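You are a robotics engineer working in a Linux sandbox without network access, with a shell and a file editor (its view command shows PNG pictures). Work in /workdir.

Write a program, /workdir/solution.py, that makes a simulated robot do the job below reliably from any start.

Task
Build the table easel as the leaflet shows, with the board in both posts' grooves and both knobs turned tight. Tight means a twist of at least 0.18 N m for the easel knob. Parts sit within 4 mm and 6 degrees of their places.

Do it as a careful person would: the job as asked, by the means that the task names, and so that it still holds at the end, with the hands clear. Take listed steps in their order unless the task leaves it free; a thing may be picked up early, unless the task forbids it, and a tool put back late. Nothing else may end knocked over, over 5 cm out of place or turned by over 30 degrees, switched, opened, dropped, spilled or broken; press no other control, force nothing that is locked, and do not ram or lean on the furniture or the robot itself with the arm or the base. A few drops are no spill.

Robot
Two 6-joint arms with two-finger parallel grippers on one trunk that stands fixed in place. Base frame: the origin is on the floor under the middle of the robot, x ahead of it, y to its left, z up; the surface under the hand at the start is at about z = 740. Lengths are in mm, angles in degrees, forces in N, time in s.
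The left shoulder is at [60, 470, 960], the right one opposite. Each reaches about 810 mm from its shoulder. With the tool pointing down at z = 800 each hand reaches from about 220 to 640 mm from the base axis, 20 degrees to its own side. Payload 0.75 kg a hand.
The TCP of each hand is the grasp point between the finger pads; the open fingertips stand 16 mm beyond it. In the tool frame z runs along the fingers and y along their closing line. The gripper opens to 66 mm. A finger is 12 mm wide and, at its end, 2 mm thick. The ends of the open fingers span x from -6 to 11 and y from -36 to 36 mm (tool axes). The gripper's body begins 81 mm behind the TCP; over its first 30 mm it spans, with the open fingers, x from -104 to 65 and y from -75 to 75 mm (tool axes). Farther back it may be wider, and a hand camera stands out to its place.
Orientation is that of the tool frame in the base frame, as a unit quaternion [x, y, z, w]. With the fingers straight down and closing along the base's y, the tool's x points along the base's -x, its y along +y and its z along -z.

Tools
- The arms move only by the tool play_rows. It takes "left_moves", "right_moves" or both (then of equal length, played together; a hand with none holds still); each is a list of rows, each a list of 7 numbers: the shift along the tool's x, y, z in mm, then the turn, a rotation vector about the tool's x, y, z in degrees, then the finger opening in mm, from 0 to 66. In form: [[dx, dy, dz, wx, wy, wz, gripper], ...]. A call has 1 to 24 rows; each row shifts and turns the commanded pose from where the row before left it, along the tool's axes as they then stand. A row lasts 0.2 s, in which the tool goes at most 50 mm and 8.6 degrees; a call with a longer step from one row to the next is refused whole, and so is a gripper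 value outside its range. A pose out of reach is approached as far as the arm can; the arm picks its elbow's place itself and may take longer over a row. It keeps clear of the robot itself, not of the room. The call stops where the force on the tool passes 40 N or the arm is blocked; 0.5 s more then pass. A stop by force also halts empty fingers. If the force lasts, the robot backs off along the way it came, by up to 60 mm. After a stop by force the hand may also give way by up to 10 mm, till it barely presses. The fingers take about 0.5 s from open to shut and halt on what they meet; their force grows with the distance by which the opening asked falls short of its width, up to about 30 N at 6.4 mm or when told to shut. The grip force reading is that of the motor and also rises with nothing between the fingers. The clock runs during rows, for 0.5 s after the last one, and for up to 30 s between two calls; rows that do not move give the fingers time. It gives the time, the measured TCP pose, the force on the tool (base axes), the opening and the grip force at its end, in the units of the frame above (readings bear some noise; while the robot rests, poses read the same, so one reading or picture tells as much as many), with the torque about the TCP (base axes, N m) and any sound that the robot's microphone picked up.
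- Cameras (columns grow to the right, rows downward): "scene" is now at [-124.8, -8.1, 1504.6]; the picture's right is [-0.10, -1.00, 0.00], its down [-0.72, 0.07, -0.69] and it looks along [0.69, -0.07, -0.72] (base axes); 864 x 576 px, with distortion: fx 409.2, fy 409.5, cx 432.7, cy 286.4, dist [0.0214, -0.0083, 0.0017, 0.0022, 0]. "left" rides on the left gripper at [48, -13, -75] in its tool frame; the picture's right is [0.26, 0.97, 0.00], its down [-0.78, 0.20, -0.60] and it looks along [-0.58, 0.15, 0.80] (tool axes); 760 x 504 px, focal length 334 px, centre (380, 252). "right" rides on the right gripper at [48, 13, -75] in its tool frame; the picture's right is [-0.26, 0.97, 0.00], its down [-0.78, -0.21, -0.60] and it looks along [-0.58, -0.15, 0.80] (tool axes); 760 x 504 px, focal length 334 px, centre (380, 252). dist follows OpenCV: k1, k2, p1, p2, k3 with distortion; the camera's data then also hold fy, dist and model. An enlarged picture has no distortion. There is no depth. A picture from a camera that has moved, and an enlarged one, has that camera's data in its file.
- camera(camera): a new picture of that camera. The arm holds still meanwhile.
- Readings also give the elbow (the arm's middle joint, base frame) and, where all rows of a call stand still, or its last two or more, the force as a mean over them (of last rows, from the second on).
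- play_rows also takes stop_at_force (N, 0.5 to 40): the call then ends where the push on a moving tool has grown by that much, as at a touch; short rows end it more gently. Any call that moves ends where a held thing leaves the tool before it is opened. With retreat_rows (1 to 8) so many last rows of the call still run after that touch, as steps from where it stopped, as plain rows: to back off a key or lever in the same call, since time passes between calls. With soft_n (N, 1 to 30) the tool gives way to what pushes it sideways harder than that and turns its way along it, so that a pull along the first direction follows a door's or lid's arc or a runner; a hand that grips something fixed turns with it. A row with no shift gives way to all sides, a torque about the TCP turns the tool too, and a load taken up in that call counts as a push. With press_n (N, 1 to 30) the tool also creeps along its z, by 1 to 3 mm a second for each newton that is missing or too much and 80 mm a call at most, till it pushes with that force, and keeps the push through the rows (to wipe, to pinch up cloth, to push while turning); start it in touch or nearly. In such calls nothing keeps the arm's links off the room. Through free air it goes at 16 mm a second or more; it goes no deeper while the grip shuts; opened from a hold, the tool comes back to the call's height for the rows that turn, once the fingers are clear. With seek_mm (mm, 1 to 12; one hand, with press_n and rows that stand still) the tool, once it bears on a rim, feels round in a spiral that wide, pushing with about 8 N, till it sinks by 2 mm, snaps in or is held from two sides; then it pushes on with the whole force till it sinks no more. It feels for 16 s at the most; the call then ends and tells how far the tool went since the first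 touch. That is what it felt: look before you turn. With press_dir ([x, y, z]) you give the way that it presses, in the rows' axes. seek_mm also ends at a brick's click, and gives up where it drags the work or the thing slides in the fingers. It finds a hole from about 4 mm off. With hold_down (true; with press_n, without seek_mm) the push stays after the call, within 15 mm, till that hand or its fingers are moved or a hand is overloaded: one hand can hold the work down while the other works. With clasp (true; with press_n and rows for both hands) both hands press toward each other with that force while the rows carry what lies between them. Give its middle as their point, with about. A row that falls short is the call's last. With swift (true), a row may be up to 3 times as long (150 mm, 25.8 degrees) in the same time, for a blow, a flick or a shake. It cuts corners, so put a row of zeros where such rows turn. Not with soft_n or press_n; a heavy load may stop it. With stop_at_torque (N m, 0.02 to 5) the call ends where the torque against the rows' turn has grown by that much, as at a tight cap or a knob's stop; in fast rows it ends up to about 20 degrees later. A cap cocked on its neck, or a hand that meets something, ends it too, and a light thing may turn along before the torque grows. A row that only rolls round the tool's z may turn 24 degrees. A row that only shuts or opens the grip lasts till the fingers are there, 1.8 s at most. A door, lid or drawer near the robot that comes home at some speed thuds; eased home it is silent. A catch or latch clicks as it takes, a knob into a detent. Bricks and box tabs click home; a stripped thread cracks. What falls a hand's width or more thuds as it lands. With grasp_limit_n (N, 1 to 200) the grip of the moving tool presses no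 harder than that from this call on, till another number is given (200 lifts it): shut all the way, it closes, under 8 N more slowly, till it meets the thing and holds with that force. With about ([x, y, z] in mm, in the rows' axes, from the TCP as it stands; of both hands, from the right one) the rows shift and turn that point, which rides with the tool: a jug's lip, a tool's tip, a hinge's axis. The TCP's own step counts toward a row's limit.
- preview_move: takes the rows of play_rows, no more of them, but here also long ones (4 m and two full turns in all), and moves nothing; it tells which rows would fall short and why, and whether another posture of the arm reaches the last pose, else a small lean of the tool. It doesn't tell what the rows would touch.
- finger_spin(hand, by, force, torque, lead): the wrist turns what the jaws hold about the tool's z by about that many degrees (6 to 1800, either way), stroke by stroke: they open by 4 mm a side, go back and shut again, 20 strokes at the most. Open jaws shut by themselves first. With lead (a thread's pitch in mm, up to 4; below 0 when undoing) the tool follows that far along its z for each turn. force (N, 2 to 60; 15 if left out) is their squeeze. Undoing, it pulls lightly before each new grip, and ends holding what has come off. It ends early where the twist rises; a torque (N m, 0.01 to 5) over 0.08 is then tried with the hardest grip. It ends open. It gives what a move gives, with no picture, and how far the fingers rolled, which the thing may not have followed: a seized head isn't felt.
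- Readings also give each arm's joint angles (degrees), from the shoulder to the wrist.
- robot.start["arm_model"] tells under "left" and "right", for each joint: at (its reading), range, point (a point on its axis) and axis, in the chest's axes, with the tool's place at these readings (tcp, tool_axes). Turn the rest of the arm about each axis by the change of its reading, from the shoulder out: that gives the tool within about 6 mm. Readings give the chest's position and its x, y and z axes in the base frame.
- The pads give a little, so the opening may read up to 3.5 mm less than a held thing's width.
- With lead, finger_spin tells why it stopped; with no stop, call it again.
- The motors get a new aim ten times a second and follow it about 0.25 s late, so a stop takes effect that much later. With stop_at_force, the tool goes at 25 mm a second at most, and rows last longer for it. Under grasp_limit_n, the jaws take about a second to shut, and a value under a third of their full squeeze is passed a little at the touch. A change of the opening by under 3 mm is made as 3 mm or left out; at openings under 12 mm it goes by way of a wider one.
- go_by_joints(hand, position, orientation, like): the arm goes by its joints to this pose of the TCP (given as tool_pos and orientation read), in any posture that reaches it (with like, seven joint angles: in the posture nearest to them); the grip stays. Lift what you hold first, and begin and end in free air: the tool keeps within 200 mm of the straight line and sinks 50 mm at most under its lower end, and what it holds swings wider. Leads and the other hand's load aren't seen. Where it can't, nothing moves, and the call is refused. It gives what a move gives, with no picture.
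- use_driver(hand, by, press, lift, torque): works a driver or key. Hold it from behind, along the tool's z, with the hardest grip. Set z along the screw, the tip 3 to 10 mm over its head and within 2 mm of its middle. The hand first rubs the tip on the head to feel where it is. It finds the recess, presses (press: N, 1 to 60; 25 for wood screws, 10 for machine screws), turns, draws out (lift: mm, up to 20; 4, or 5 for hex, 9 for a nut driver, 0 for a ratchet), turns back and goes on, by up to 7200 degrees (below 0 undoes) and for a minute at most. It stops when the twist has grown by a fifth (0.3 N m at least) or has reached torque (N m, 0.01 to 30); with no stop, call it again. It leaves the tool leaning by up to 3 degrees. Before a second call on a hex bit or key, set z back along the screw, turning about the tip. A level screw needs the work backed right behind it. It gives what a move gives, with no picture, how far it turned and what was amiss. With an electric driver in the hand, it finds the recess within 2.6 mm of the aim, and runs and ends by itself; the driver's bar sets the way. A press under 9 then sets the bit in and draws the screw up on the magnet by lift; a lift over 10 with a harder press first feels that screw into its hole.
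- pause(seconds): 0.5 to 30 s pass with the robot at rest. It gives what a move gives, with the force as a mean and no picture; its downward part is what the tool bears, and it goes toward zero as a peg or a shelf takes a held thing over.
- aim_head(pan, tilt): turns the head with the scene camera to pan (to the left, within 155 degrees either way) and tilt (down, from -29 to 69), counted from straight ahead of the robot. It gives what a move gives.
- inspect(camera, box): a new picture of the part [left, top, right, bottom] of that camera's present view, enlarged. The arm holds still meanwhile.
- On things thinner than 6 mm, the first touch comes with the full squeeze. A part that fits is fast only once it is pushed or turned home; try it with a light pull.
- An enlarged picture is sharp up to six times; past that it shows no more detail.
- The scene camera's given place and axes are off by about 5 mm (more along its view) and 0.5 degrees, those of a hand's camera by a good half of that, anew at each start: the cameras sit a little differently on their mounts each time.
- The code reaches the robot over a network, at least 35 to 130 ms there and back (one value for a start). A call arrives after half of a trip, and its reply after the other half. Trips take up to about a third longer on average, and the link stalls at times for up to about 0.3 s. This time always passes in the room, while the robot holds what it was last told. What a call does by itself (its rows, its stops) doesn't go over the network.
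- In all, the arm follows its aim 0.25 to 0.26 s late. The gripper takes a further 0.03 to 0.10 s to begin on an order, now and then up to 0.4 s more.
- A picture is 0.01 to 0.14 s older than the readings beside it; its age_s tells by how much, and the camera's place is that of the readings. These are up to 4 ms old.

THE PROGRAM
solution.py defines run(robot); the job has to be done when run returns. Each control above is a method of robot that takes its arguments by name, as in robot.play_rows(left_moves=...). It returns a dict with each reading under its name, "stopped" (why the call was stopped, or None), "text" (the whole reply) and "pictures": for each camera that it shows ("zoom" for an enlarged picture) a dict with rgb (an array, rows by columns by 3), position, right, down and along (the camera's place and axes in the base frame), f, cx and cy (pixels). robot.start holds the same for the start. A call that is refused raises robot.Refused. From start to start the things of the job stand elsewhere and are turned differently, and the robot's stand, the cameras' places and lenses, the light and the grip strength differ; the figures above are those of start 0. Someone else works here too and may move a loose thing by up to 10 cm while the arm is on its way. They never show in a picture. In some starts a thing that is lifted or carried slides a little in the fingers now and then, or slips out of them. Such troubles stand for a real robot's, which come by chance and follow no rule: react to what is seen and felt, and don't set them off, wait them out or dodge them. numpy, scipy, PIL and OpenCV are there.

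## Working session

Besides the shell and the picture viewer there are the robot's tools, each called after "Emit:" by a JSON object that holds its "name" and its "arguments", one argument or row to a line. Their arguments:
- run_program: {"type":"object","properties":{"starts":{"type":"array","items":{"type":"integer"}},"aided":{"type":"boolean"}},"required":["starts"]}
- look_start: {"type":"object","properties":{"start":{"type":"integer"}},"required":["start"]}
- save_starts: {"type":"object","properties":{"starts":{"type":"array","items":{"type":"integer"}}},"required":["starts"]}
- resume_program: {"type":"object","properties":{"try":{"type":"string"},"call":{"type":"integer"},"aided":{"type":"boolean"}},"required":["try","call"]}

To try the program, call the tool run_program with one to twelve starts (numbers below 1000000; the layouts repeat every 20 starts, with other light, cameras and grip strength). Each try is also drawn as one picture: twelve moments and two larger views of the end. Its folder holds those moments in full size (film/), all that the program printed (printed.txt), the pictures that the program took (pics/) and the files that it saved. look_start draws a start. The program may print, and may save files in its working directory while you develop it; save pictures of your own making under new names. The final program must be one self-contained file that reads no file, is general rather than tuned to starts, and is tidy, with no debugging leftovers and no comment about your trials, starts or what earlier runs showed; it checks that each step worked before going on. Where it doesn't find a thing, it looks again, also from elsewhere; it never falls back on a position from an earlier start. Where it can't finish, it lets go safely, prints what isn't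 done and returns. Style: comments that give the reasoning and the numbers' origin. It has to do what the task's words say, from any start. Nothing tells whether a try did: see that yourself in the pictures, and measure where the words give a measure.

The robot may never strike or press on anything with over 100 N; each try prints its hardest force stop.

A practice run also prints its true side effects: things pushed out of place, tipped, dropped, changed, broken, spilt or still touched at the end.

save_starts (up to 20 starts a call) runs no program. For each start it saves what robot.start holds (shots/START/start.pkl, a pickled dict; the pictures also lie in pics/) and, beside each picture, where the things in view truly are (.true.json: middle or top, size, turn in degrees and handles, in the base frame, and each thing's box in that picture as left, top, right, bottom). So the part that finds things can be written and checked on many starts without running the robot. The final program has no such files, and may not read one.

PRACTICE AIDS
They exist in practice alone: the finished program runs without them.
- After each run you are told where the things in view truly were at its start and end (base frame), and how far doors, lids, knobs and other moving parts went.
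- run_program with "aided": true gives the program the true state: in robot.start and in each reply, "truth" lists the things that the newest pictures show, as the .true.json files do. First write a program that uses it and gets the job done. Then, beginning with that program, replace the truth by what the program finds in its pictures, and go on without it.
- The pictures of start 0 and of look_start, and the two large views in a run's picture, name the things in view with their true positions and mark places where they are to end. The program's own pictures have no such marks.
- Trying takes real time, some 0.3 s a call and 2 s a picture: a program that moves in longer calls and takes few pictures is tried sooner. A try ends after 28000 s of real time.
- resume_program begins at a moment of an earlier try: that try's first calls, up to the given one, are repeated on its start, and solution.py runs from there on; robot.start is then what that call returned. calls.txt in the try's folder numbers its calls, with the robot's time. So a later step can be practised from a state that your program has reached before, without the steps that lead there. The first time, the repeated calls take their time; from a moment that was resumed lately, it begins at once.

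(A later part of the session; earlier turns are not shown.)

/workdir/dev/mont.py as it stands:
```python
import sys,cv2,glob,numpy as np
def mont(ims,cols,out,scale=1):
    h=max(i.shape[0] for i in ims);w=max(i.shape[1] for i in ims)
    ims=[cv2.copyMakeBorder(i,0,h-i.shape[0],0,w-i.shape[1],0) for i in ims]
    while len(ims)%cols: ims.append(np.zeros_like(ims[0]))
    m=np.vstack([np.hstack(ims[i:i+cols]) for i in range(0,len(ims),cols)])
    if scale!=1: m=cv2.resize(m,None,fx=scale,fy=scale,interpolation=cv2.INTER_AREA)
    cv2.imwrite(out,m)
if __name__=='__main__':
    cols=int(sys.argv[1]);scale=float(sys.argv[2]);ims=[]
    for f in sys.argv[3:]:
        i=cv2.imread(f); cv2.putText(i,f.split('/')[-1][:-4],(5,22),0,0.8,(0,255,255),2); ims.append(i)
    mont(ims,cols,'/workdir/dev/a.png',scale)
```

```bash
cd /workdir; cat src/10_geometry.py src/20_shapes.py
```

```text
import itertools

import cv2
import numpy as np
from scipy.optimize import least_squares
from scipy.spatial import ConvexHull
from scipy.spatial.transform import Rotation

# ---------------------------------------------------------------------------
# Geometry. Poses are 4 x 4 matrices, lengths mm, angles degrees.
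# ---------------------------------------------------------------------------

X, Y, Z = np.eye(3)


def unit(v):
    v = np.asarray(v, float)
    return v / (np.linalg.norm(v, axis=-1, keepdims=True) + 1e-12)


def pose(rotation=None, position=(0, 0, 0)):
    t = np.eye(4)
    if rotation is not None:
        t[:3, :3] = rotation
    t[:3, 3] = position
    return t


def shift(x=0.0, y=0.0, z=0.0):
    return pose(None, (x, y, z))


def turn(axis, angle, about=(0, 0, 0)):
    """The motion that turns by `angle` round `axis` through the point `about`."""
    r = cv2.Rodrigues(unit(axis) * np.radians(angle))[0]
    return pose(r, np.asarray(about, float) - r @ about)


def frame(z, x, position=(0, 0, 0)):
    """The pose with this z axis whose x axis lies nearest to `x`."""
    z = unit(z)
    x = unit(np.asarray(x, float) - z * np.dot(x, z))
    return pose(np.c_[x, np.cross(z, x), z], position)


def inverse(t):
    return pose(t[:3, :3].T, -t[:3, :3].T @ t[:3, 3])


def apply(t, points):
    return np.asarray(points, float) @ t[:3, :3].T + t[:3, 3]


def rotvec(t):
    return np.degrees(Rotation.from_matrix(t[:3, :3]).as_rotvec())


def twist(step, about=(0, 0, 0)):
    """The motion that turns by the rotation vector step[3:] round `about`, then shifts by step[:3]."""
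    return shift(*step[:3]) @ turn(step[3:], np.linalg.norm(step[3:]), about)


def difference(a, b, point=(0, 0, 0)):
    """Shift of a body's `point` and turn, in the axes of the frame both poses are given in, from b to a."""
    return np.r_[apply(a, point) - apply(b, point), rotvec(a @ inverse(b))]


def gap(a, b, point=(0, 0, 0)):
    """Distance and angle between two poses."""
    d = difference(a, b, point)
    return np.linalg.norm(d[:3]), np.linalg.norm(d[3:])


def blend(a, b, share, point=(0, 0, 0)):
    """The pose on the way from a to b along which the body's `point` goes straight."""
    return twist(difference(b, a, point) * share, apply(a, point)) @ a


def heading(v):
    return np.degrees(np.arctan2(v[1], v[0]))


def angle_between(a, b):
    return np.degrees(np.arccos(np.clip(unit(a) @ unit(b), -1, 1)))


def wrap(angle, period=360):
    return (angle + period / 2) % period - period / 2


def ramp(v, zero, one):
    return np.clip((v - zero) / (one - zero), 0, 1)


# ---------------------------------------------------------------------------
# Shapes. Outer sizes are the kit's; holes, grooves and chamfers were measured in
# enlarged pictures of the parts and of the gripper.
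# ---------------------------------------------------------------------------

TABLE = 740.0                 # the surface under the hands
TRAY_FLOOR = TABLE + 4
BASE_TOP = TABLE + 30
POST_X, FORK_X, CUP_X = 100.0, 92.0, 82.0    # the base's holes, either side of its middle
FORK_Y, CUP_Y = 54.0, -53.0
SOCKET_DEPTH, SLOT_DEPTH, RECESS_DEPTH = 22.0, 22.0, 20.0
POST_LENGTH, STUD_LENGTH = 178.0, 24.0
NOTCH_FLOOR = 50.0            # above the fork's foot
BOARD_WIDTH, BOARD_HEIGHT = 189.0, 156.0
RAIL_THICKNESS = 12.0
KNOB_HEIGHT = 21.0
FINGER_TIP = 16.0             # beyond the TCP


def rectangle(width, depth, radius=0.0, middle=(0, 0)):
    points = []
    for k, corner in enumerate(((1, 1), (-1, 1), (-1, -1), (1, -1))):
        for a in np.radians(90 * k + (np.linspace(0, 90, 5) if radius else np.zeros(1))):
            points.append(np.multiply(corner, (width / 2 - radius, depth / 2 - radius))
                          + radius * np.array([np.cos(a), np.sin(a)]))
    return np.array(points) + middle


def circle(radius, middle=(0, 0), count=36):
    a = np.arange(count) * 2 * np.pi / count
    return np.c_[np.cos(a), np.sin(a)] * np.reshape(radius, (-1, 1)) + middle


def extrude(outline, low, high):
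    return np.array([(x, y, z) for z in (low, high) for x, y in outline], float)


def cuboid(xs, ys, zs):
    return np.array(list(itertools.product(xs, ys, zs)), float)


class Solid:
    """A convex piece of a body: it hides what lies behind it and is in the way of the hands."""

    def __init__(self, points):
        hull = ConvexHull(points)
        self.corners = np.asarray(points, float)[hull.vertices]
        self.planes = np.unique(np.round(hull.equations, 3), axis=0)
        self.middle = (self.corners.min(0) + self.corners.max(0)) / 2
        self.radius = np.linalg.norm(self.corners - self.middle, axis=1).max()

    def distance(self, points):
        """Distance to the farthest face plane: exact in front of a face, too small near a corner."""
        return (points @ self.planes[:, :3].T + self.planes[:, 3]).max(-1)

    def hides(self, points, eye):
        start = points @ self.planes[:, :3].T + self.planes[:, 3] + 0.25
        rate = unit(eye - points) @ self.planes[:, :3].T
        reach = -start / np.where(np.abs(rate) < 1e-9, 1e-9, rate)
        enter = np.where(rate < 0, reach, 0).max(1)
        leave = np.where(rate >= 0, reach, np.inf).min(1)
        return np.minimum(leave, np.linalg.norm(eye - points, axis=1)) > np.maximum(enter, 0) + 0.1


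class Shape:
    """Points along a body's edges, each with the two faces that meet there, and its solids."""
    SPACING = 2.0

    def __init__(self, colour):
        self.colour = colour
        self.solids = []
        self.samples = []

    def edge(self, a, b, normals, chamfer=0.0, rim=False, colour=None):
        """`rim`: the edge of a hole, with the body's own colour on both sides."""
        length = np.linalg.norm(b - a)
        count = max(1, round(length / self.SPACING))
        n1, n2 = unit(normals)
        inward1, inward2 = unit(n1 * (n1 @ n2) - n2), unit(n2 * (n1 @ n2) - n1)
        for share in (np.arange(count) + 0.5) / count:
            self.samples.append((a + (b - a) * share, unit(b - a), n1, n2, inward1, inward2, chamfer,
                                 rim, n1 @ n2 < 0.6, length / count, colour or self.colour))

    def outline(self, outline, z, up, chamfer=0.0, rim=False, place=np.eye(4), colour=None):
        for a, b in zip(outline, np.roll(outline, -1, 0)):
            out = unit([b[1] - a[1], a[0] - b[0], 0]) * (-1 if rim else 1)
            self.edge(apply(place, [*a, z]), apply(place, [*b, z]), np.array([up * Z, out]) @ place[:3, :3].T,
                      chamfer, rim, colour)

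    def prism(self, outline, low, high, chamfers=(0, 0, 0), place=np.eye(4), pieces=None, ends=(1, 1), colour=None):
        """An anticlockwise outline drawn out along z; chamfers at its foot, sides and top."""
        for wanted, z, up, chamfer in zip(ends, (low, high), (-1, 1), chamfers[::2]):
            if wanted:
                self.outline(outline, z, up, chamfer, place=place, colour=colour)
        for before, point, after in zip(np.roll(outline, 1, 0), outline, np.roll(outline, -1, 0)):
            u, v = point - before, after - point
            if u[0] * v[1] - u[1] * v[0] > 1e-6:
                normals = np.array([[u[1], -u[0], 0], [v[1], -v[0], 0]]) @ place[:3, :3].T
                self.edge(apply(place, [*point, low + chamfers[0]]), apply(place, [*point, high - chamfers[2]]),
                          normals, chamfers[1], colour=colour)
        self.solids += [Solid(apply(place, extrude(piece, low, high))) for piece in pieces or [outline]]
        return self

    def finish(self):
        if self.samples:
            (self.points, self.tangents, self.normal1, self.normal2, self.inward1, self.inward2, self.chamfers,
             self.rims, self.sharp, self.lengths, self.colours) = map(np.array, zip(*self.samples))
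        self.corners = np.vstack([s.corners for s in self.solids])
        self.middle = (self.corners.min(0) + self.corners.max(0)) / 2
        self.radius = np.linalg.norm(self.corners - self.middle, axis=1).max()
        return self


UPRIGHT = turn(X, 90)         # stands an outline drawn in x and y up in x and z


def base_shape():
    """Origin in the middle of the top; x along it, y toward the forks."""
    s = Shape("wood").prism(rectangle(250, 172, 10), -30, 0, (1, 0, 1))
    for side in (-1, 1):
        for hole in (rectangle(22.6, 22.6, 0, (side * POST_X, 0)), rectangle(12.6, 34.6, 0, (side * FORK_X, FORK_Y)),
                     circle(22.5, (side * CUP_X, CUP_Y))):
            s.outline(hole, 0, 1, 0.6, rim=True)
    return s.finish()


def fork_shape():
    """Origin under the foot; x across the prongs, z toward them."""
    half = np.array([(17, 0), (17, 63), (13, 68), (8, 68), (5.7, 62), (5.7, 52.5), (3, NOTCH_FLOOR)])
    prong = np.array([(5.7, 50), (17, 50), (17, 63), (13, 68), (8, 68), (5.7, 62)])
    pieces = [rectangle(34, 50, 0, (0, 25)), prong, prong * (-1, 1)]
    return Shape("blue").prism(np.r_[half, half[::-1] * (-1, 1)], -6, 6, (0.8, 0.8, 0.8), UPRIGHT, pieces).finish()


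def post_shape():
    """Origin under the foot; z toward the stud, the groove on the +x face."""
    s = Shape("wood")
    cheek = rectangle(6, 8.5, 0, (8, 6.75))
    s.prism(rectangle(22, 22), 0, POST_LENGTH, (1.2, 0.6, 0.4), pieces=[rectangle(16, 22, 0, (-3, 0)), cheek, cheek * (1, -1)])
    for side in (-1, 1):
        s.edge(np.array([11, 2.5 * side, 1.5]), np.array([11, 2.5 * side, POST_LENGTH]), [X, -side * Y], rim=True)
    s.prism(circle(2.8, count=16), POST_LENGTH, POST_LENGTH + STUD_LENGTH, (0, 0, 0.8), ends=(0, 1), colour="any")
    return s.finish()


def board_shape():
    """Origin in the middle; x along the long edges, y through it."""
    return Shape("green").prism(rectangle(BOARD_WIDTH, BOARD_HEIGHT, 3), -2, 2, (0.6, 0, 0.6), UPRIGHT).finish()


def rail_shape():
    """Origin in the middle; x along it, z along its holes."""
    s = Shape("wood").prism(rectangle(232, 24, 6), -6, 6, (0.8, 0, 0.8))
    for side, up in itertools.product((-1, 1), (-1, 1)):
        s.outline(circle(3.6, (side * POST_X, 0), 16), 6 * up, up, 0.6, rim=True)
    return s.finish()


def roll_shape():
    """Origin in the middle; z along the axle."""
    s = Shape("white").prism(circle(21), -82, 82, (0.5, 0, 0.5))
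    s.prism(circle(5, count=20), 82, 106, (0, 0, 0.8), ends=(0, 1), colour="wood")
    s.prism(circle(5, count=20), -106, -82, (0.8, 0, 0), ends=(1, 0), colour="wood")
    return s.finish()


def cup_shape():
    """Origin under the bottom; z toward the mouth."""
    s = Shape("yellow").prism(circle(22), 0, 54, (1.2, 0, 0.4))
    s.outline(circle(20.2), 54, 1, 0.2, rim=True)
    return s.finish()


def knob_shape():
    """Origin under the hub; z toward the head, a lobe on x."""
    s = Shape("red").prism(circle(15.4 + 1.1 * np.cos(np.arange(48) * np.pi / 4), count=48), 7, KNOB_HEIGHT, (0.5, 0, 1.2))
    return s.prism(circle(10, count=24), 0, 7, (0.5, 0, 0), ends=(1, 0)).finish()


def block_shape(*pieces):
    """A body that is only in the way and isn't looked for."""
    s = Shape(None)
    s.solids = [Solid(p) for p in pieces]
    return s.finish()


SHAPES = dict(base=base_shape(), fork=fork_shape(), post=post_shape(), board=board_shape(), rail=rail_shape(),
              roll=roll_shape(), cup=cup_shape(), knob=knob_shape())


class Body:
    """A shape at a pose, given in its parent's frame (the room's if it has none)."""

    def __init__(self, name, shape=None, local=None, parent=None):
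        self.name, self.shape, self.parent = name, shape, parent
        self.local = np.eye(4) if local is None else local

    @property
    def pose(self):
        return self.local if self.parent is None else self.parent.pose @ self.local

    @pose.setter
    def pose(self, value):
        self.local = value if self.parent is None else inverse(self.parent.pose) @ value

    def attach(self, parent):
        where = self.pose
        self.parent = parent
        self.pose = where

    def lineage(self):
        return [self] + (self.parent.lineage() if self.parent else [])
```

```bash
cd /workdir; cat src/30_vision.py src/40_kinematics.py
```

```text
# ---------------------------------------------------------------------------
# Vision: the shapes' edges are fitted to the edges in one or more pictures.
# ---------------------------------------------------------------------------

def likeness(colour, rgb):
    """How much pixels look like a material, 0 to 1. Ratios of the channels are used, since they
    outlast shade and exposure; the bounds lie midway between the kit's colours."""
    log = np.log(rgb + 8.0)
    r, b, level = log[..., 0] - log[..., 1], log[..., 2] - log[..., 1], rgb.max(-1)
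    if colour == "wood":
        return ramp(r - b, 0.16, 0.3) * ramp(r, 0.0, 0.07) * ramp(r, 0.6, 0.45) * ramp(b, -0.95, -0.75) * ramp(b, -0.05, -0.12)
    if colour == "blue":
        return ramp(b, 0.22, 0.36) * ramp(r, 0.15, 0.05) * ramp(b + r, -0.02, 0.08)
    if colour == "green":
        return ramp(r, -0.1, -0.2) * ramp(b, -0.03, -0.12)
    if colour == "yellow":
        return ramp(b, -0.6, -0.8) * ramp(r, 0.7, 0.5) * ramp(r + 0.42 * b, 0.0, -0.1)
    if colour == "red":
        return ramp(r, 0.25, 0.4) * ramp(r + 1.2 * b, 0.05, 0.2)
    if colour == "white":
        return ramp(np.abs(r - b), 0.2, 0.1) * ramp(np.abs(r + b), 0.3, 0.2) * ramp(level, 50, 75)
    if colour == "tray":
        return ramp(b - r, 0.08, 0.15) * ramp(b, 0.36, 0.25) * ramp(b, -0.06, 0.0) * ramp(level, 45, 70)
    if colour == "black":
        return ramp(level, 85, 60) * ramp(np.abs(r - b), 0.45, 0.3) * ramp(np.abs(r + b), 0.45, 0.3)
    return np.ones(r.shape)


class View:
    """A picture, and the body that carries the camera at `offset`."""

    def __init__(self, picture, carrier, offset=np.eye(4), balance=(1, 1, 1)):
        self.carrier, self.offset = carrier, offset
        self.rgb = cv2.GaussianBlur(np.asarray(picture["rgb"], np.float32), (0, 0), 0.7) * np.float32(balance)
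        self.size = np.array(self.rgb.shape[1::-1])
        self.focal = np.array([picture["f"], picture.get("fy", picture["f"])], float)
        self.centre = np.array([picture["cx"], picture["cy"]], float) - 0.5    # pixels count from their corners
        self.dist = np.r_[np.ravel(picture.get("dist", [])), np.zeros(5)][:5]

    @property
    def pose(self):
        return self.carrier.pose @ self.offset

    def project(self, points):
        """Pixels and depths of points in the room."""
        q = apply(inverse(self.pose), points)
        depth = q[..., 2]
        x, y = (np.clip(q[..., k] / np.maximum(depth, 1.0), -1.8, 1.8) for k in (0, 1))
        k1, k2, p1, p2, k3 = self.dist
        rr = x * x + y * y
        radial = 1 + rr * (k1 + rr * (k2 + rr * k3))
        bent = np.stack([x * radial + 2 * p1 * x * y + p2 * (rr + 2 * x * x),
                         y * radial + p1 * (rr + 2 * y * y) + 2 * p2 * x * y], -1)
        return bent * self.focal + self.centre, depth

    def shows(self, points, margin=3):
        pixels, depth = self.project(points)
        return (depth > 15) & np.all((pixels > margin) & (pixels < self.size - 1 - margin), -1)

    def on_plane(self, pixels, height):
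        """Where the rays through these pixels meet a level plane."""
        flat = cv2.undistortPoints(((np.reshape(pixels, (-1, 1, 2)) - self.centre) / self.focal), np.eye(3), self.dist)
        rays = np.c_[flat[:, 0], np.ones(len(flat))] @ self.pose[:3, :3].T
        eye = self.pose[:3, 3]
        return eye + rays * ((height - eye[2]) / np.minimum(rays[:, 2], -1e-3))[:, None]

    def sample(self, pixels):
        flat = np.asarray(pixels, np.float32).reshape(len(pixels), -1, 2)
        return cv2.remap(self.rgb, flat, None, cv2.INTER_LINEAR, borderMode=cv2.BORDER_REPLICATE).reshape(*pixels.shape[:-1], 3)


def stated_pose(picture):
    axes = np.array([picture["right"], picture["down"], picture["along"]], float).T
    return pose(Rotation.from_matrix(axes).as_matrix(), picture["position"])


def hidden(points, eye, bodies):
    """Which points of the room are covered by one of the bodies."""
    covered = np.zeros(len(points), bool)
    rays = unit(points - eye)
    for body in bodies:
        back = inverse(body.pose)
        local_eye, local_points, local_rays = apply(back, eye), apply(back, points), rays @ back[:3, :3].T
        for solid in body.shape.solids:
            to_middle = solid.middle - local_eye
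            near = ~covered & (to_middle @ to_middle - (local_rays @ to_middle) ** 2 < solid.radius ** 2)
            if near.any() and solid.distance(local_eye) > 0:
                covered[near] = solid.hides(local_points[near], local_eye)
    return covered


class Trace:
    """The edges of one body that one view should show, and the edges found near them."""
    KEPT = 4      # rival edges kept for each point

    def __init__(self, view, body, others):
        self.view, self.body = view, body
        s, where = body.shape, body.pose
        eye = view.pose[:3, 3]
        sight = unit(apply(inverse(where), eye) - s.points)
        facing1, facing2 = (sight * s.normal1).sum(1), (sight * s.normal2).sum(1)
        contour = (facing1 > 0) != (facing2 > 0)
        crease = (facing1 > 0.15) & (facing2 > 0.15) & s.sharp
        # A face seen almost edge-on merges with the contour beside it, so it gives no crease.
        use = np.flatnonzero((contour | crease) & (np.abs((sight * s.tangents).sum(1)) < 0.95))
        across = unit(np.cross(sight[use], s.tangents[use]))
        across *= np.where((across * (s.normal1 + s.normal2)[use]).sum(1) < 0, -1, 1)[:, None]
        # Of a chamfer's two edges the contour is the outer one; a crease is taken midway between them.
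        first = ((s.inward1 - s.inward2)[use] * across).sum(1) > 0
        share = np.where(contour[use], first, 0.5)[:, None]
        points = s.points[use] + s.chamfers[use, None] * (share * s.inward1[use] + (1 - share) * s.inward2[use])
        seen = view.shows(apply(where, points), 5)
        seen[seen] = ~hidden(apply(where, (s.points[use] + 0.3 * across)[seen]), eye, others)
        use, self.points, across = use[seen], points[seen], across[seen]
        self.contour, self.rim, self.colours = contour[use], s.rims[use], s.colours[use]
        self.pixels, depth = view.project(apply(where, self.points))
        self.scale = view.focal[0] / depth
        along = view.project(apply(where, self.points + 0.5 * s.tangents[use]))[0] - self.pixels
        outward = view.project(apply(where, self.points + 0.5 * across))[0] - self.pixels
        self.along = unit(along)
        self.normal = self.along[:, ::-1] * (1, -1)
        self.normal *= np.where((self.normal * outward).sum(1) < 0, -1, 1)[:, None]
        self.lengths = s.lengths[use] * np.minimum(1, 2 * np.linalg.norm(along, axis=1) / self.scale)

    def __len__(self):
        return len(self.points)

    def search(self, reach):
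        """Keeps the strongest edges within `reach` pixels that have the body's colour on the inside."""
        steps = np.arange(-int(reach) - 4, int(reach) + 5)
        line = self.pixels[:, None] + self.normal[:, None] * steps[:, None]
        strip = sum(self.view.sample(line + self.along[:, None] * k) for k in (-2, 0, 2)) / 3
        slope = np.linalg.norm(strip[:, 2:] - strip[:, :-2], axis=-1)
        inner, outer = strip[:, 1:-7], strip[:, 7:-1]
        inside, outside = np.zeros(inner.shape[:2]), np.zeros(inner.shape[:2])
        for colour in set(self.colours):
            rows = self.colours == colour
            inside[rows], outside[rows] = likeness(colour, inner[rows]), likeness(colour, outer[rows])
        before, here, after = slope[:, 2:-4], slope[:, 3:-3], slope[:, 4:-2]
        contrast = np.linalg.norm(outer - inner, axis=-1) / (np.linalg.norm(outer + inner, axis=-1) / 2 + 40)
        own_beyond = (self.rim | ~self.contour)[:, None]
        strength = inside * np.where(own_beyond, 0.7 * outside, 1 - 0.55 * outside) * ramp(contrast, 0.035, 0.2)
        if self.body.shape.colour != "black":
            strength *= 1 - 0.6 * likeness("black", outer) * ~own_beyond    # may be a finger's edge instead
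        strength *= (here >= before) & (here > after) & (here > 2.5) * (here > 0.15 * np.linalg.norm(outer - inner, axis=-1))
        best = np.argsort(-strength, axis=1)[:, :self.KEPT]
        fine = np.clip((before - after) / (2 * np.minimum(before - 2 * here + after, -1e-3)), -0.5, 0.5)
        self.offsets = np.take_along_axis(steps[4:-4] + fine, best, 1)
        self.strengths = np.take_along_axis(strength, best, 1)

    def misses(self):
        """Pixels from each predicted edge to its rivals, at the bodies' present poses."""
        now = self.view.project(apply(self.body.pose, self.points))[0]
        return self.offsets - ((now - self.pixels) * self.normal).sum(1)[:, None]

    def jacobian(self, freedoms):
        """Pixels that each edge point moves outward for each mm or degree of each freedom."""
        points = apply(self.body.pose, self.points)
        camera = self.view.pose
        q = apply(inverse(camera), points)
        pull = np.c_[self.normal, -(self.normal * q[:, :2]).sum(1) / q[:, 2]] * (self.view.focal[0] / q[:, 2:])
        pull = pull @ camera[:3, :3].T
        columns = []
        for freedom in freedoms:
            sign = (freedom.body in self.body.lineage()) - (freedom.body in self.view.carrier.lineage())
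            axes = freedom.body.parent.pose[:3, :3] if freedom.body.parent else np.eye(3)
            lever = points - apply(freedom.body.pose, freedom.pivot)
            columns += [sign * pull @ axes, sign * np.radians(np.cross(lever, pull) @ axes)]
        return np.hstack(columns)

    def noise(self):
        """Pixels by which a true edge may miss: 0.5 px of the picture and 0.2 mm of the shape."""
        return np.hypot(0.5, 0.2 * self.scale)


class Freedom:
    """How far a body may lie from its present pose: standard deviations of the shift of its `pivot`
    and of its turn, along its parent's axes."""

    def __init__(self, body, shifts, turns, pivot=(0, 0, 0)):
        self.body, self.pivot, self.start = body, np.asarray(pivot, float), body.local
        self.sigma = np.maximum(np.r_[np.broadcast_to(shifts, 3), np.broadcast_to(turns, 3)], 1e-3)

    def moved(self):
        return difference(self.body.local, self.start, self.pivot)

    def step(self, step):
        self.body.local = twist(step, apply(self.body.local, self.pivot)) @ self.body.local


class Fit:
    """Moves the free bodies till the subjects' edges lie on those in the views.

    Each edge point is drawn to all its rivals by their strength and nearness; the nearness that
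    counts shrinks from the freedoms' whole spread to the picture's noise, so wrong edges drop out."""
    CORRELATED = 10.0     # mm of an edge whose errors go together and count as one measurement

    def __init__(self, views, subjects, freedoms, others=(), spreads=(1, 0.5, 0.25, 0.1, 0)):
        self.freedoms = freedoms
        sigma = np.concatenate([f.sigma for f in freedoms])
        others = list(dict.fromkeys([*subjects, *others]))
        self.covariance = np.diag(sigma ** 2)
        for spread in spreads:
            self.traces = [t for t in (Trace(v, b, others) for v in views for b in subjects) if len(t) > 3]
            widths = []
            for t in self.traces:
                loose = np.linalg.norm(t.jacobian(freedoms) * sigma, axis=1) * spread
                widths.append(np.hypot(loose, 1.3 * t.noise()))
                t.search(np.clip(2.5 * widths[-1].max(), 4, 90))
            for shrink in (1, 0.8, 0.65, 0.5):
                normal = np.diag(sigma ** -2.0)
                pull = -normal @ np.concatenate([f.moved() for f in freedoms])
                for t, width in zip(self.traces, widths):
                    width = np.maximum(width * shrink, 1.3 * t.noise())
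                    misses = t.misses()
                    belief = t.strengths * np.exp(-0.5 * (misses / width[:, None]) ** 2)
                    total = belief.sum(1)
                    weight = total / (total + 0.15) * t.lengths / self.CORRELATED / np.maximum(t.noise(), 0.4 * width) ** 2
                    jacobian = t.jacobian(freedoms)
                    normal += jacobian.T @ (jacobian * weight[:, None])
                    pull += jacobian.T @ (weight * (belief * misses).sum(1) / (total + 1e-9))
                self.covariance = np.linalg.inv(normal)
                for f, step in zip(freedoms, (self.covariance @ pull).reshape(-1, 6)):
                    f.step(step)

    def support(self, body, view=None):
        """The share of a body's expected edges that the pictures bear out, and their length in mm."""
        found = expected = 0.0
        for t in self.traces:
            if t.body is body and view in (None, t.view):
                hit = ((np.abs(t.misses()) < 2.2 * t.noise()[:, None]) & (t.strengths > 0.1)).any(1)
                found, expected = found + t.lengths[hit].sum(), expected + t.lengths.sum()
        return found / max(expected, 1e-6), found

    def doubt(self, body):
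        """Standard deviations left in a free body's six freedoms."""
        k = 6 * [f.body for f in self.freedoms].index(body)
        return np.sqrt(np.diag(self.covariance)[k:k + 6])


# ---------------------------------------------------------------------------
# The arms' kinematics. Link lengths and ranges are those of robot.start["arm_model"].
# Joints: waist, shoulder, elbow, forearm roll, wrist pitch, wrist roll. The left arm's
# readings mirror the right one's; here both are counted as the right arm's.
# ---------------------------------------------------------------------------

SIDE = dict(left=1, right=-1)
UPPER_ARM = np.array([59.55, 0, 300])
FOREARM, WRIST_TO_TCP = 300.0, 199.8
JOINT_LOW = np.array([-175, -104, 2, -175, -105, -175])
JOINT_HIGH = np.array([175, 70, 178, 175, 126, 175])
JOINT_AXES = np.array([Z, Y, Y, X, Y, X])
FLANGE = frame(X, -Z, (WRIST_TO_TCP, 0, 0))


def shoulder(side):
    return np.array([60.0, 470.0 * side, 960.0])


def links(side, q):
    """The frames just after each joint, and the tool's."""
    steps = (shift(*shoulder(side)), np.eye(4), shift(*UPPER_ARM) @ turn(Y, -90), np.eye(4), shift(FOREARM), np.eye(4))
    frames, t = [], np.eye(4)
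    for step, axis, angle in zip(steps, JOINT_AXES, q):
        t = t @ step @ turn(axis, angle)
        frames.append(t)
    return frames + [t @ FLANGE]


def forward(side, q):
    return links(side, q)[-1]


def postures(side, tool, margin=0.0):
    """The joint angles, elbow up, that give this pose and keep `margin` degrees from the stops."""
    wrist = apply(tool, [0, 0, -WRIST_TO_TCP]) - shoulder(side)
    out, span, upper = np.hypot(*wrist[:2]), np.linalg.norm(wrist), np.linalg.norm(UPPER_ARM)
    if not 60 < span < upper + FOREARM - 1e-3:
        return []
    rise = np.degrees(np.arctan2(wrist[2], out) + np.arccos((upper ** 2 + span ** 2 - FOREARM ** 2) / (2 * upper * span)))
    bend = np.degrees(np.arccos((span ** 2 - upper ** 2 - FOREARM ** 2) / (2 * upper * FOREARM)))
    crank = np.degrees(np.arctan2(UPPER_ARM[0], UPPER_ARM[2]))
    arm = [heading(wrist), 90 - rise - crank, bend + crank]
    r = (turn(Z, arm[0]) @ turn(Y, arm[1] + arm[2] - 90))[:3, :3].T @ tool[:3, :3] @ FLANGE[:3, :3].T
    found = []
    for s in (1, -1):
        q = np.r_[arm, np.degrees([np.arctan2(s * r[1, 0], -s * r[2, 0]), s * np.arccos(np.clip(r[0, 0], -1, 1)),
                                   np.arctan2(s * r[0, 1], s * r[0, 2])])]
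        if np.all((q > JOINT_LOW + margin) & (q < JOINT_HIGH - margin)):
            found.append(q)
    return found


def nearest_posture(side, tool, near, margin=0.0):
    return min(postures(side, tool, margin), key=lambda q: np.abs(q - near).sum(), default=None)
```

```bash
cd /workdir; cat dev/logger.py dev/lib.py dev/t3.py dev/t4.py dev/dims.py
```

```text
# ---- development only: record every call ----
import pickle as _pk, sys as _sys, time as _tm
class _Rec:
    def __init__(s,robot):
        s._r=robot; s.Refused=robot.Refused; s.start=robot.start; s._f=open('log.pkl','wb'); s.n=0; s._put('start',{},robot.start)
    def _put(s,n,k,r):
        if isinstance(r,dict): r={**r,'pictures':{c:{a:b for a,b in p.items() if a!='rgb'} for c,p in r.get('pictures',{}).items()}}
        _pk.dump((n,k,r),s._f); s._f.flush()
    def __getattr__(s,n):
        def call(**k):
            s.n+=1
            try: r=getattr(s._r,n)(**k)
            except s.Refused as e:
                s._put(n,k,str(e)); raise
            s._put(n,k,r); return r
        return call
_run=run
_out=None
def run(robot):
    global _out,_rec,note
    if type(robot).__name__=='Replay':
        return _run(robot)
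    _rec=_Rec(robot); _out=open('notes.txt','w'); t0=_tm.time()
    def note(*a): print('[%d]'%_rec.n,*a,file=_out,flush=True)
    try: _run(_rec)
    finally: print('wall %.0f s'%(_tm.time()-t0))
import glob, json, pickle, sys, os
import numpy as np, cv2
np.set_printoptions(precision=2,suppress=True,linewidth=200)
for _f in sorted(glob.glob('/workdir/src/[0-9]*.py')): exec(compile(open(_f).read(),_f,'exec'))
sys.path.insert(0,'/workdir/dev')
from mont import mont
def loadpic(p):
    c=json.load(open(p+'.json')); c['rgb']=cv2.imread(p+'.png')[:,:,::-1]; return c
exec(open('/workdir/dev/draw.py').read())
def truth_bodies(i,things=None):
    T=things or json.load(open(f'/workdir/shots/{i}/pics/000_scene.true.json'))['things']; out=[]
    ry=[t['yaw'] for t in T if t['name']=='paper roll'][0]
    for t in T:
        n=t['name'].split()[-1]
        if n not in SHAPES: continue
        yaw=t['yaw']; R={'fork':turn(X,-90),'board':turn(X,-90),'roll':turn(Y,90),'post':turn(Y,90)@turn(Z,180)}.get(n,np.eye(4))
        if n=='post': yaw=ry
        out.append(Body(n,SHAPES[n],shift(*t['centre'])@turn(Z,yaw)@R@shift(*-SHAPES[n].middle)))
    return out
def rundir(n=None):
    return sorted(glob.glob('/workdir/runs/*'))[-1] if n is None else glob.glob('/workdir/runs/%03d_*'%int(n))[0]
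def readlog(d):
    f=open(glob.glob(d+'/**/log.pkl',recursive=True)[0],'rb'); L=[]
    while True:
        try: L.append(pickle.load(f))
        except EOFError: return L
def callpic(d,k): return loadpic(glob.glob(d+'/pics/%03d_*.png'%k)[0][:-4])
exec(open('/workdir/dev/lib.py').read())
out=pickle.load(open('dev/cal.pkl','rb'))
def grav(side,q):
    F=links(side,q)
    ms=[(1,0.8,[30,0,200]),(2,0.32,[110,0,0]),(3,0.4,[270,0,0]),(4,0.12,[330-300,0,0]),(5,0.65,[110,0,15])]
    tau=np.zeros(6)
    for j in range(6):
        ax=F[j][:3,:3]@JOINT_AXES[j]
        for k,m,c in ms:
            if k>=j: tau[j]+=np.cross(apply(F[k],c)-F[j][:3,3],[0,0,-9.81*m])@ax/1000
    return tau
FM={(0,'left'):[-0.61,-0.25,3.98],(0,'right'):[-1.04,-0.05,-1.47],(2,'left'):[2.61,-0.62,-5.36],(2,'right'):[-2.51,-0.41,2.77],(9,'left'):[1.06,0.99,-2.67],(9,'right'):[0.78,-0.77,1.84]}
def fit(D,side,use):
    tau=[grav(side,x['q']) for x in D]
    names={'off':6,'mrot':3,'base':6,'grav':6,'sign':6,'dir':6,'tcp':3,'gain':6}
    sig={'off':4,'mrot':.4,'base':[3,3,2,.2,.2,.4],'grav':1,'sign':.5,'dir':.5,'tcp':10,'gain':3}
    S=np.concatenate([np.broadcast_to(sig[n],names[n]) for n in use])
    def unpack(p):
        P={n:np.zeros(k) for n,k in names.items()};i=0
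        for n in use: P[n]=p[i:i+names[n]];i+=names[n]
        return P
    def res(p):
        P=unpack(p); r=[]
        for i,(x,t) in enumerate(zip(D,tau)):
            dr=np.sign(x['q']-D[i-1]['q']) if i else 0
            q=x['q']+P['off']+P['grav']*t+P['sign']*np.tanh(t/0.05)+P['dir']*dr+P['gain']*x['q']/100
            T=twist(P['base'],shoulder(side))@forward(side,q)@shift(*P['tcp'])@x['M']@twist(np.r_[0,0,0,P['mrot']])
            r.append(difference(x['true'],T))
        return np.array(r)
    p=np.zeros(len(S)); n=np.array([.5,.5,.5,.12,.12,.12])
    for it in range(5):
        r=(res(p)/n); J=np.array([((res(p+e*1e-3)/n)-r).ravel()/1e-3 for e in np.eye(len(p))]).T
        w=np.repeat(1/(1+((r**2).mean(1)/4 if it else 0*r[:,0])),6)
        p=p-np.linalg.solve(J.T@(J*w[:,None])+np.diag(S**-2.),J.T@(w*r.ravel())+p/S**2)
    return unpack(p),res(p)
for st,DD in out.items():
    for h in('left','right'):
        D=[x for x in DD if x['h']==h]; side=SIDE[h]
        for use in (['off','mrot','base','tcp'],['off','mrot','base','tcp','grav'],['off','mrot','base','tcp','grav','sign','dir']):
            P,r=fit(D,side,use)
            print(st,h,len(use),'rms',1.48*np.median(np.abs(r),0),'tcp',P['tcp'],'finger',FM[st,h])
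        print('    ',*[f'{n} {P[n]}' for n in use if n!='tcp'])
exec(open('/workdir/dev/lib.py').read()); exec(open('/workdir/dev/dims.py').read())
def tool(r,h): return pose(Rotation.from_quat(r[h+'_orientation']).as_matrix(),r[h+'_tool_pos'])
def finger(p,s):
    xa,xb,th,xa1,xb1,yi,yo,zt=p
    tip=np.array([(xa,0,zt),(xa,th,zt),(xb,th,zt),(xb,0,zt)])*(1,s,1); root=np.array([(xa1,yi,-14),(xa1,yo,-14),(xb1,yo,-14),(xb1,yi,-14)])*(1,s,1)
    sh=Shape('black'); mid=np.r_[tip,root].mean(0); N=[]
    for k in range(4):
        n=unit(np.cross(tip[(k+1)%4]-tip[k],root[k]-tip[k])); N.append(n*np.sign(n@(tip[k]-mid)))
    for k in range(4):
        sh.edge(tip[k],tip[(k+1)%4],[N[k],Z]); sh.edge(tip[k],root[k],[N[k],N[k-1]])
    sh.solids=[Solid(np.r_[tip,root])]; sh.finish(); sh.sharp[:]=False
    return sh
p=np.array([6,-5,2,15,-16,3.5,15,16.]);p0=p.copy()
S=[pickle.load(open(f'shots/{i}/start.pkl','rb')) for i in range(20)]
for it in range(4):
    fits=[];ims=[];mv=[]
    FS={s:finger(p,s) for s in(1,-1)}
    for s0 in S:
        for h in('left','right'):
            M=inverse(tool(s0,h))@stated_pose(s0['pictures'][h]); cam=Body('c',None,M); v=View(s0['pictures'][h],cam)
            F=[Body(s,FS[s],shift(0,33*s,0)) for s in(1,-1)]
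            f=Fit([v],F,[Freedom(cam,2.5,0.3)]); fits.append(f); mv.append(np.r_[f.freedoms[0].moved(),M[:3,3],f.support(F[0])[0],f.support(F[1])[0]]); ims.append(draw(f,v)[100:400,150:650])
    p,sd=dimstep(fits,lambda b:True,lambda q,b:finger(q,b.name),p,[2,2,1,3,3,2,3,0.01],p0)
    print(p,sd)
mv=np.array(mv)
for k in(0,1): print(mv[k::2].mean(0),'\n',mv[k::2].std(0))
print(mv[:,-2:].min(0)); print(mv[[0,1,4,5,18,19]])
mont(ims[:6],3,'dev/a.png')
from scipy.spatial import cKDTree
def matched(t):
    m=t.misses(); b=t.strengths*np.exp(-0.5*(m/(2.5*t.noise()[:,None]))**2); k=b.argmax(1); i=np.arange(len(k))
    ok=b[i,k]>0.08
    return ok,t.pixels+t.normal*t.offsets[i,k][:,None],m[i,k]
def dimstep(fits,bodyof,make,p,sig,p0=None):
    """one Gauss-Newton step on shape parameters; make(p,body)->shape"""
    H=np.diag(1/np.array(sig,float)**2); g=np.zeros(len(p)) if p0 is None else H@(p0-p)
    cache={}
    for f in fits:
        A=[];Bm=[];R=[];W=[]
        for t in f.traces:
            ok,px,m=matched(t)
            if ok.sum()<3: continue
            Js=np.zeros((ok.sum(),len(p)))
            if bodyof(t.body):
                old=t.body.shape
                def resid(q,key):
                    kk=(key,t.body.name)
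                    if kk not in cache: cache[kk]=make(q,t.body)
                    t.body.shape=cache[kk]; u=Trace(t.view,t.body,[])
                    _,j=cKDTree(np.c_[u.points,3*u.normal]).query(np.c_[t.points[ok],3*t.normal[ok]])
                    return ((px[ok]-u.pixels[j])*u.normal[j]).sum(1)
                r0=resid(p,-1)
                for k in range(len(p)):
                    q=p.copy();q[k]+=0.1; Js[:,k]=np.clip((r0-resid(q,k))/0.1,-2*t.scale[ok],2*t.scale[ok])
                t.body.shape=old
            A.append(t.jacobian(f.freedoms)[ok]);Bm.append(Js);R.append(m[ok]);W.append((t.lengths/10/t.noise()**2)[ok]/(1+(m/t.noise()/2)[ok]**2))
        if not A: continue
        A=np.vstack(A);Bm=np.vstack(Bm);R=np.concatenate(R);W=np.concatenate(W)
        s=np.concatenate([x.sigma for x in f.freedoms]); mv=np.concatenate([x.moved() for x in f.freedoms])
        Haa=A.T@(A*W[:,None])+np.diag(s**-2.);Hab=A.T@(Bm*W[:,None]);ga=A.T@(W*R)-mv/s**2
        K=np.linalg.solve(Haa,Hab).T
        H+=Bm.T@(Bm*W[:,None])-K@Hab; g+=Bm.T@(W*R)-K@ga
    return p+np.linalg.solve(H,g),np.sqrt(np.diag(np.linalg.inv(H)))
```

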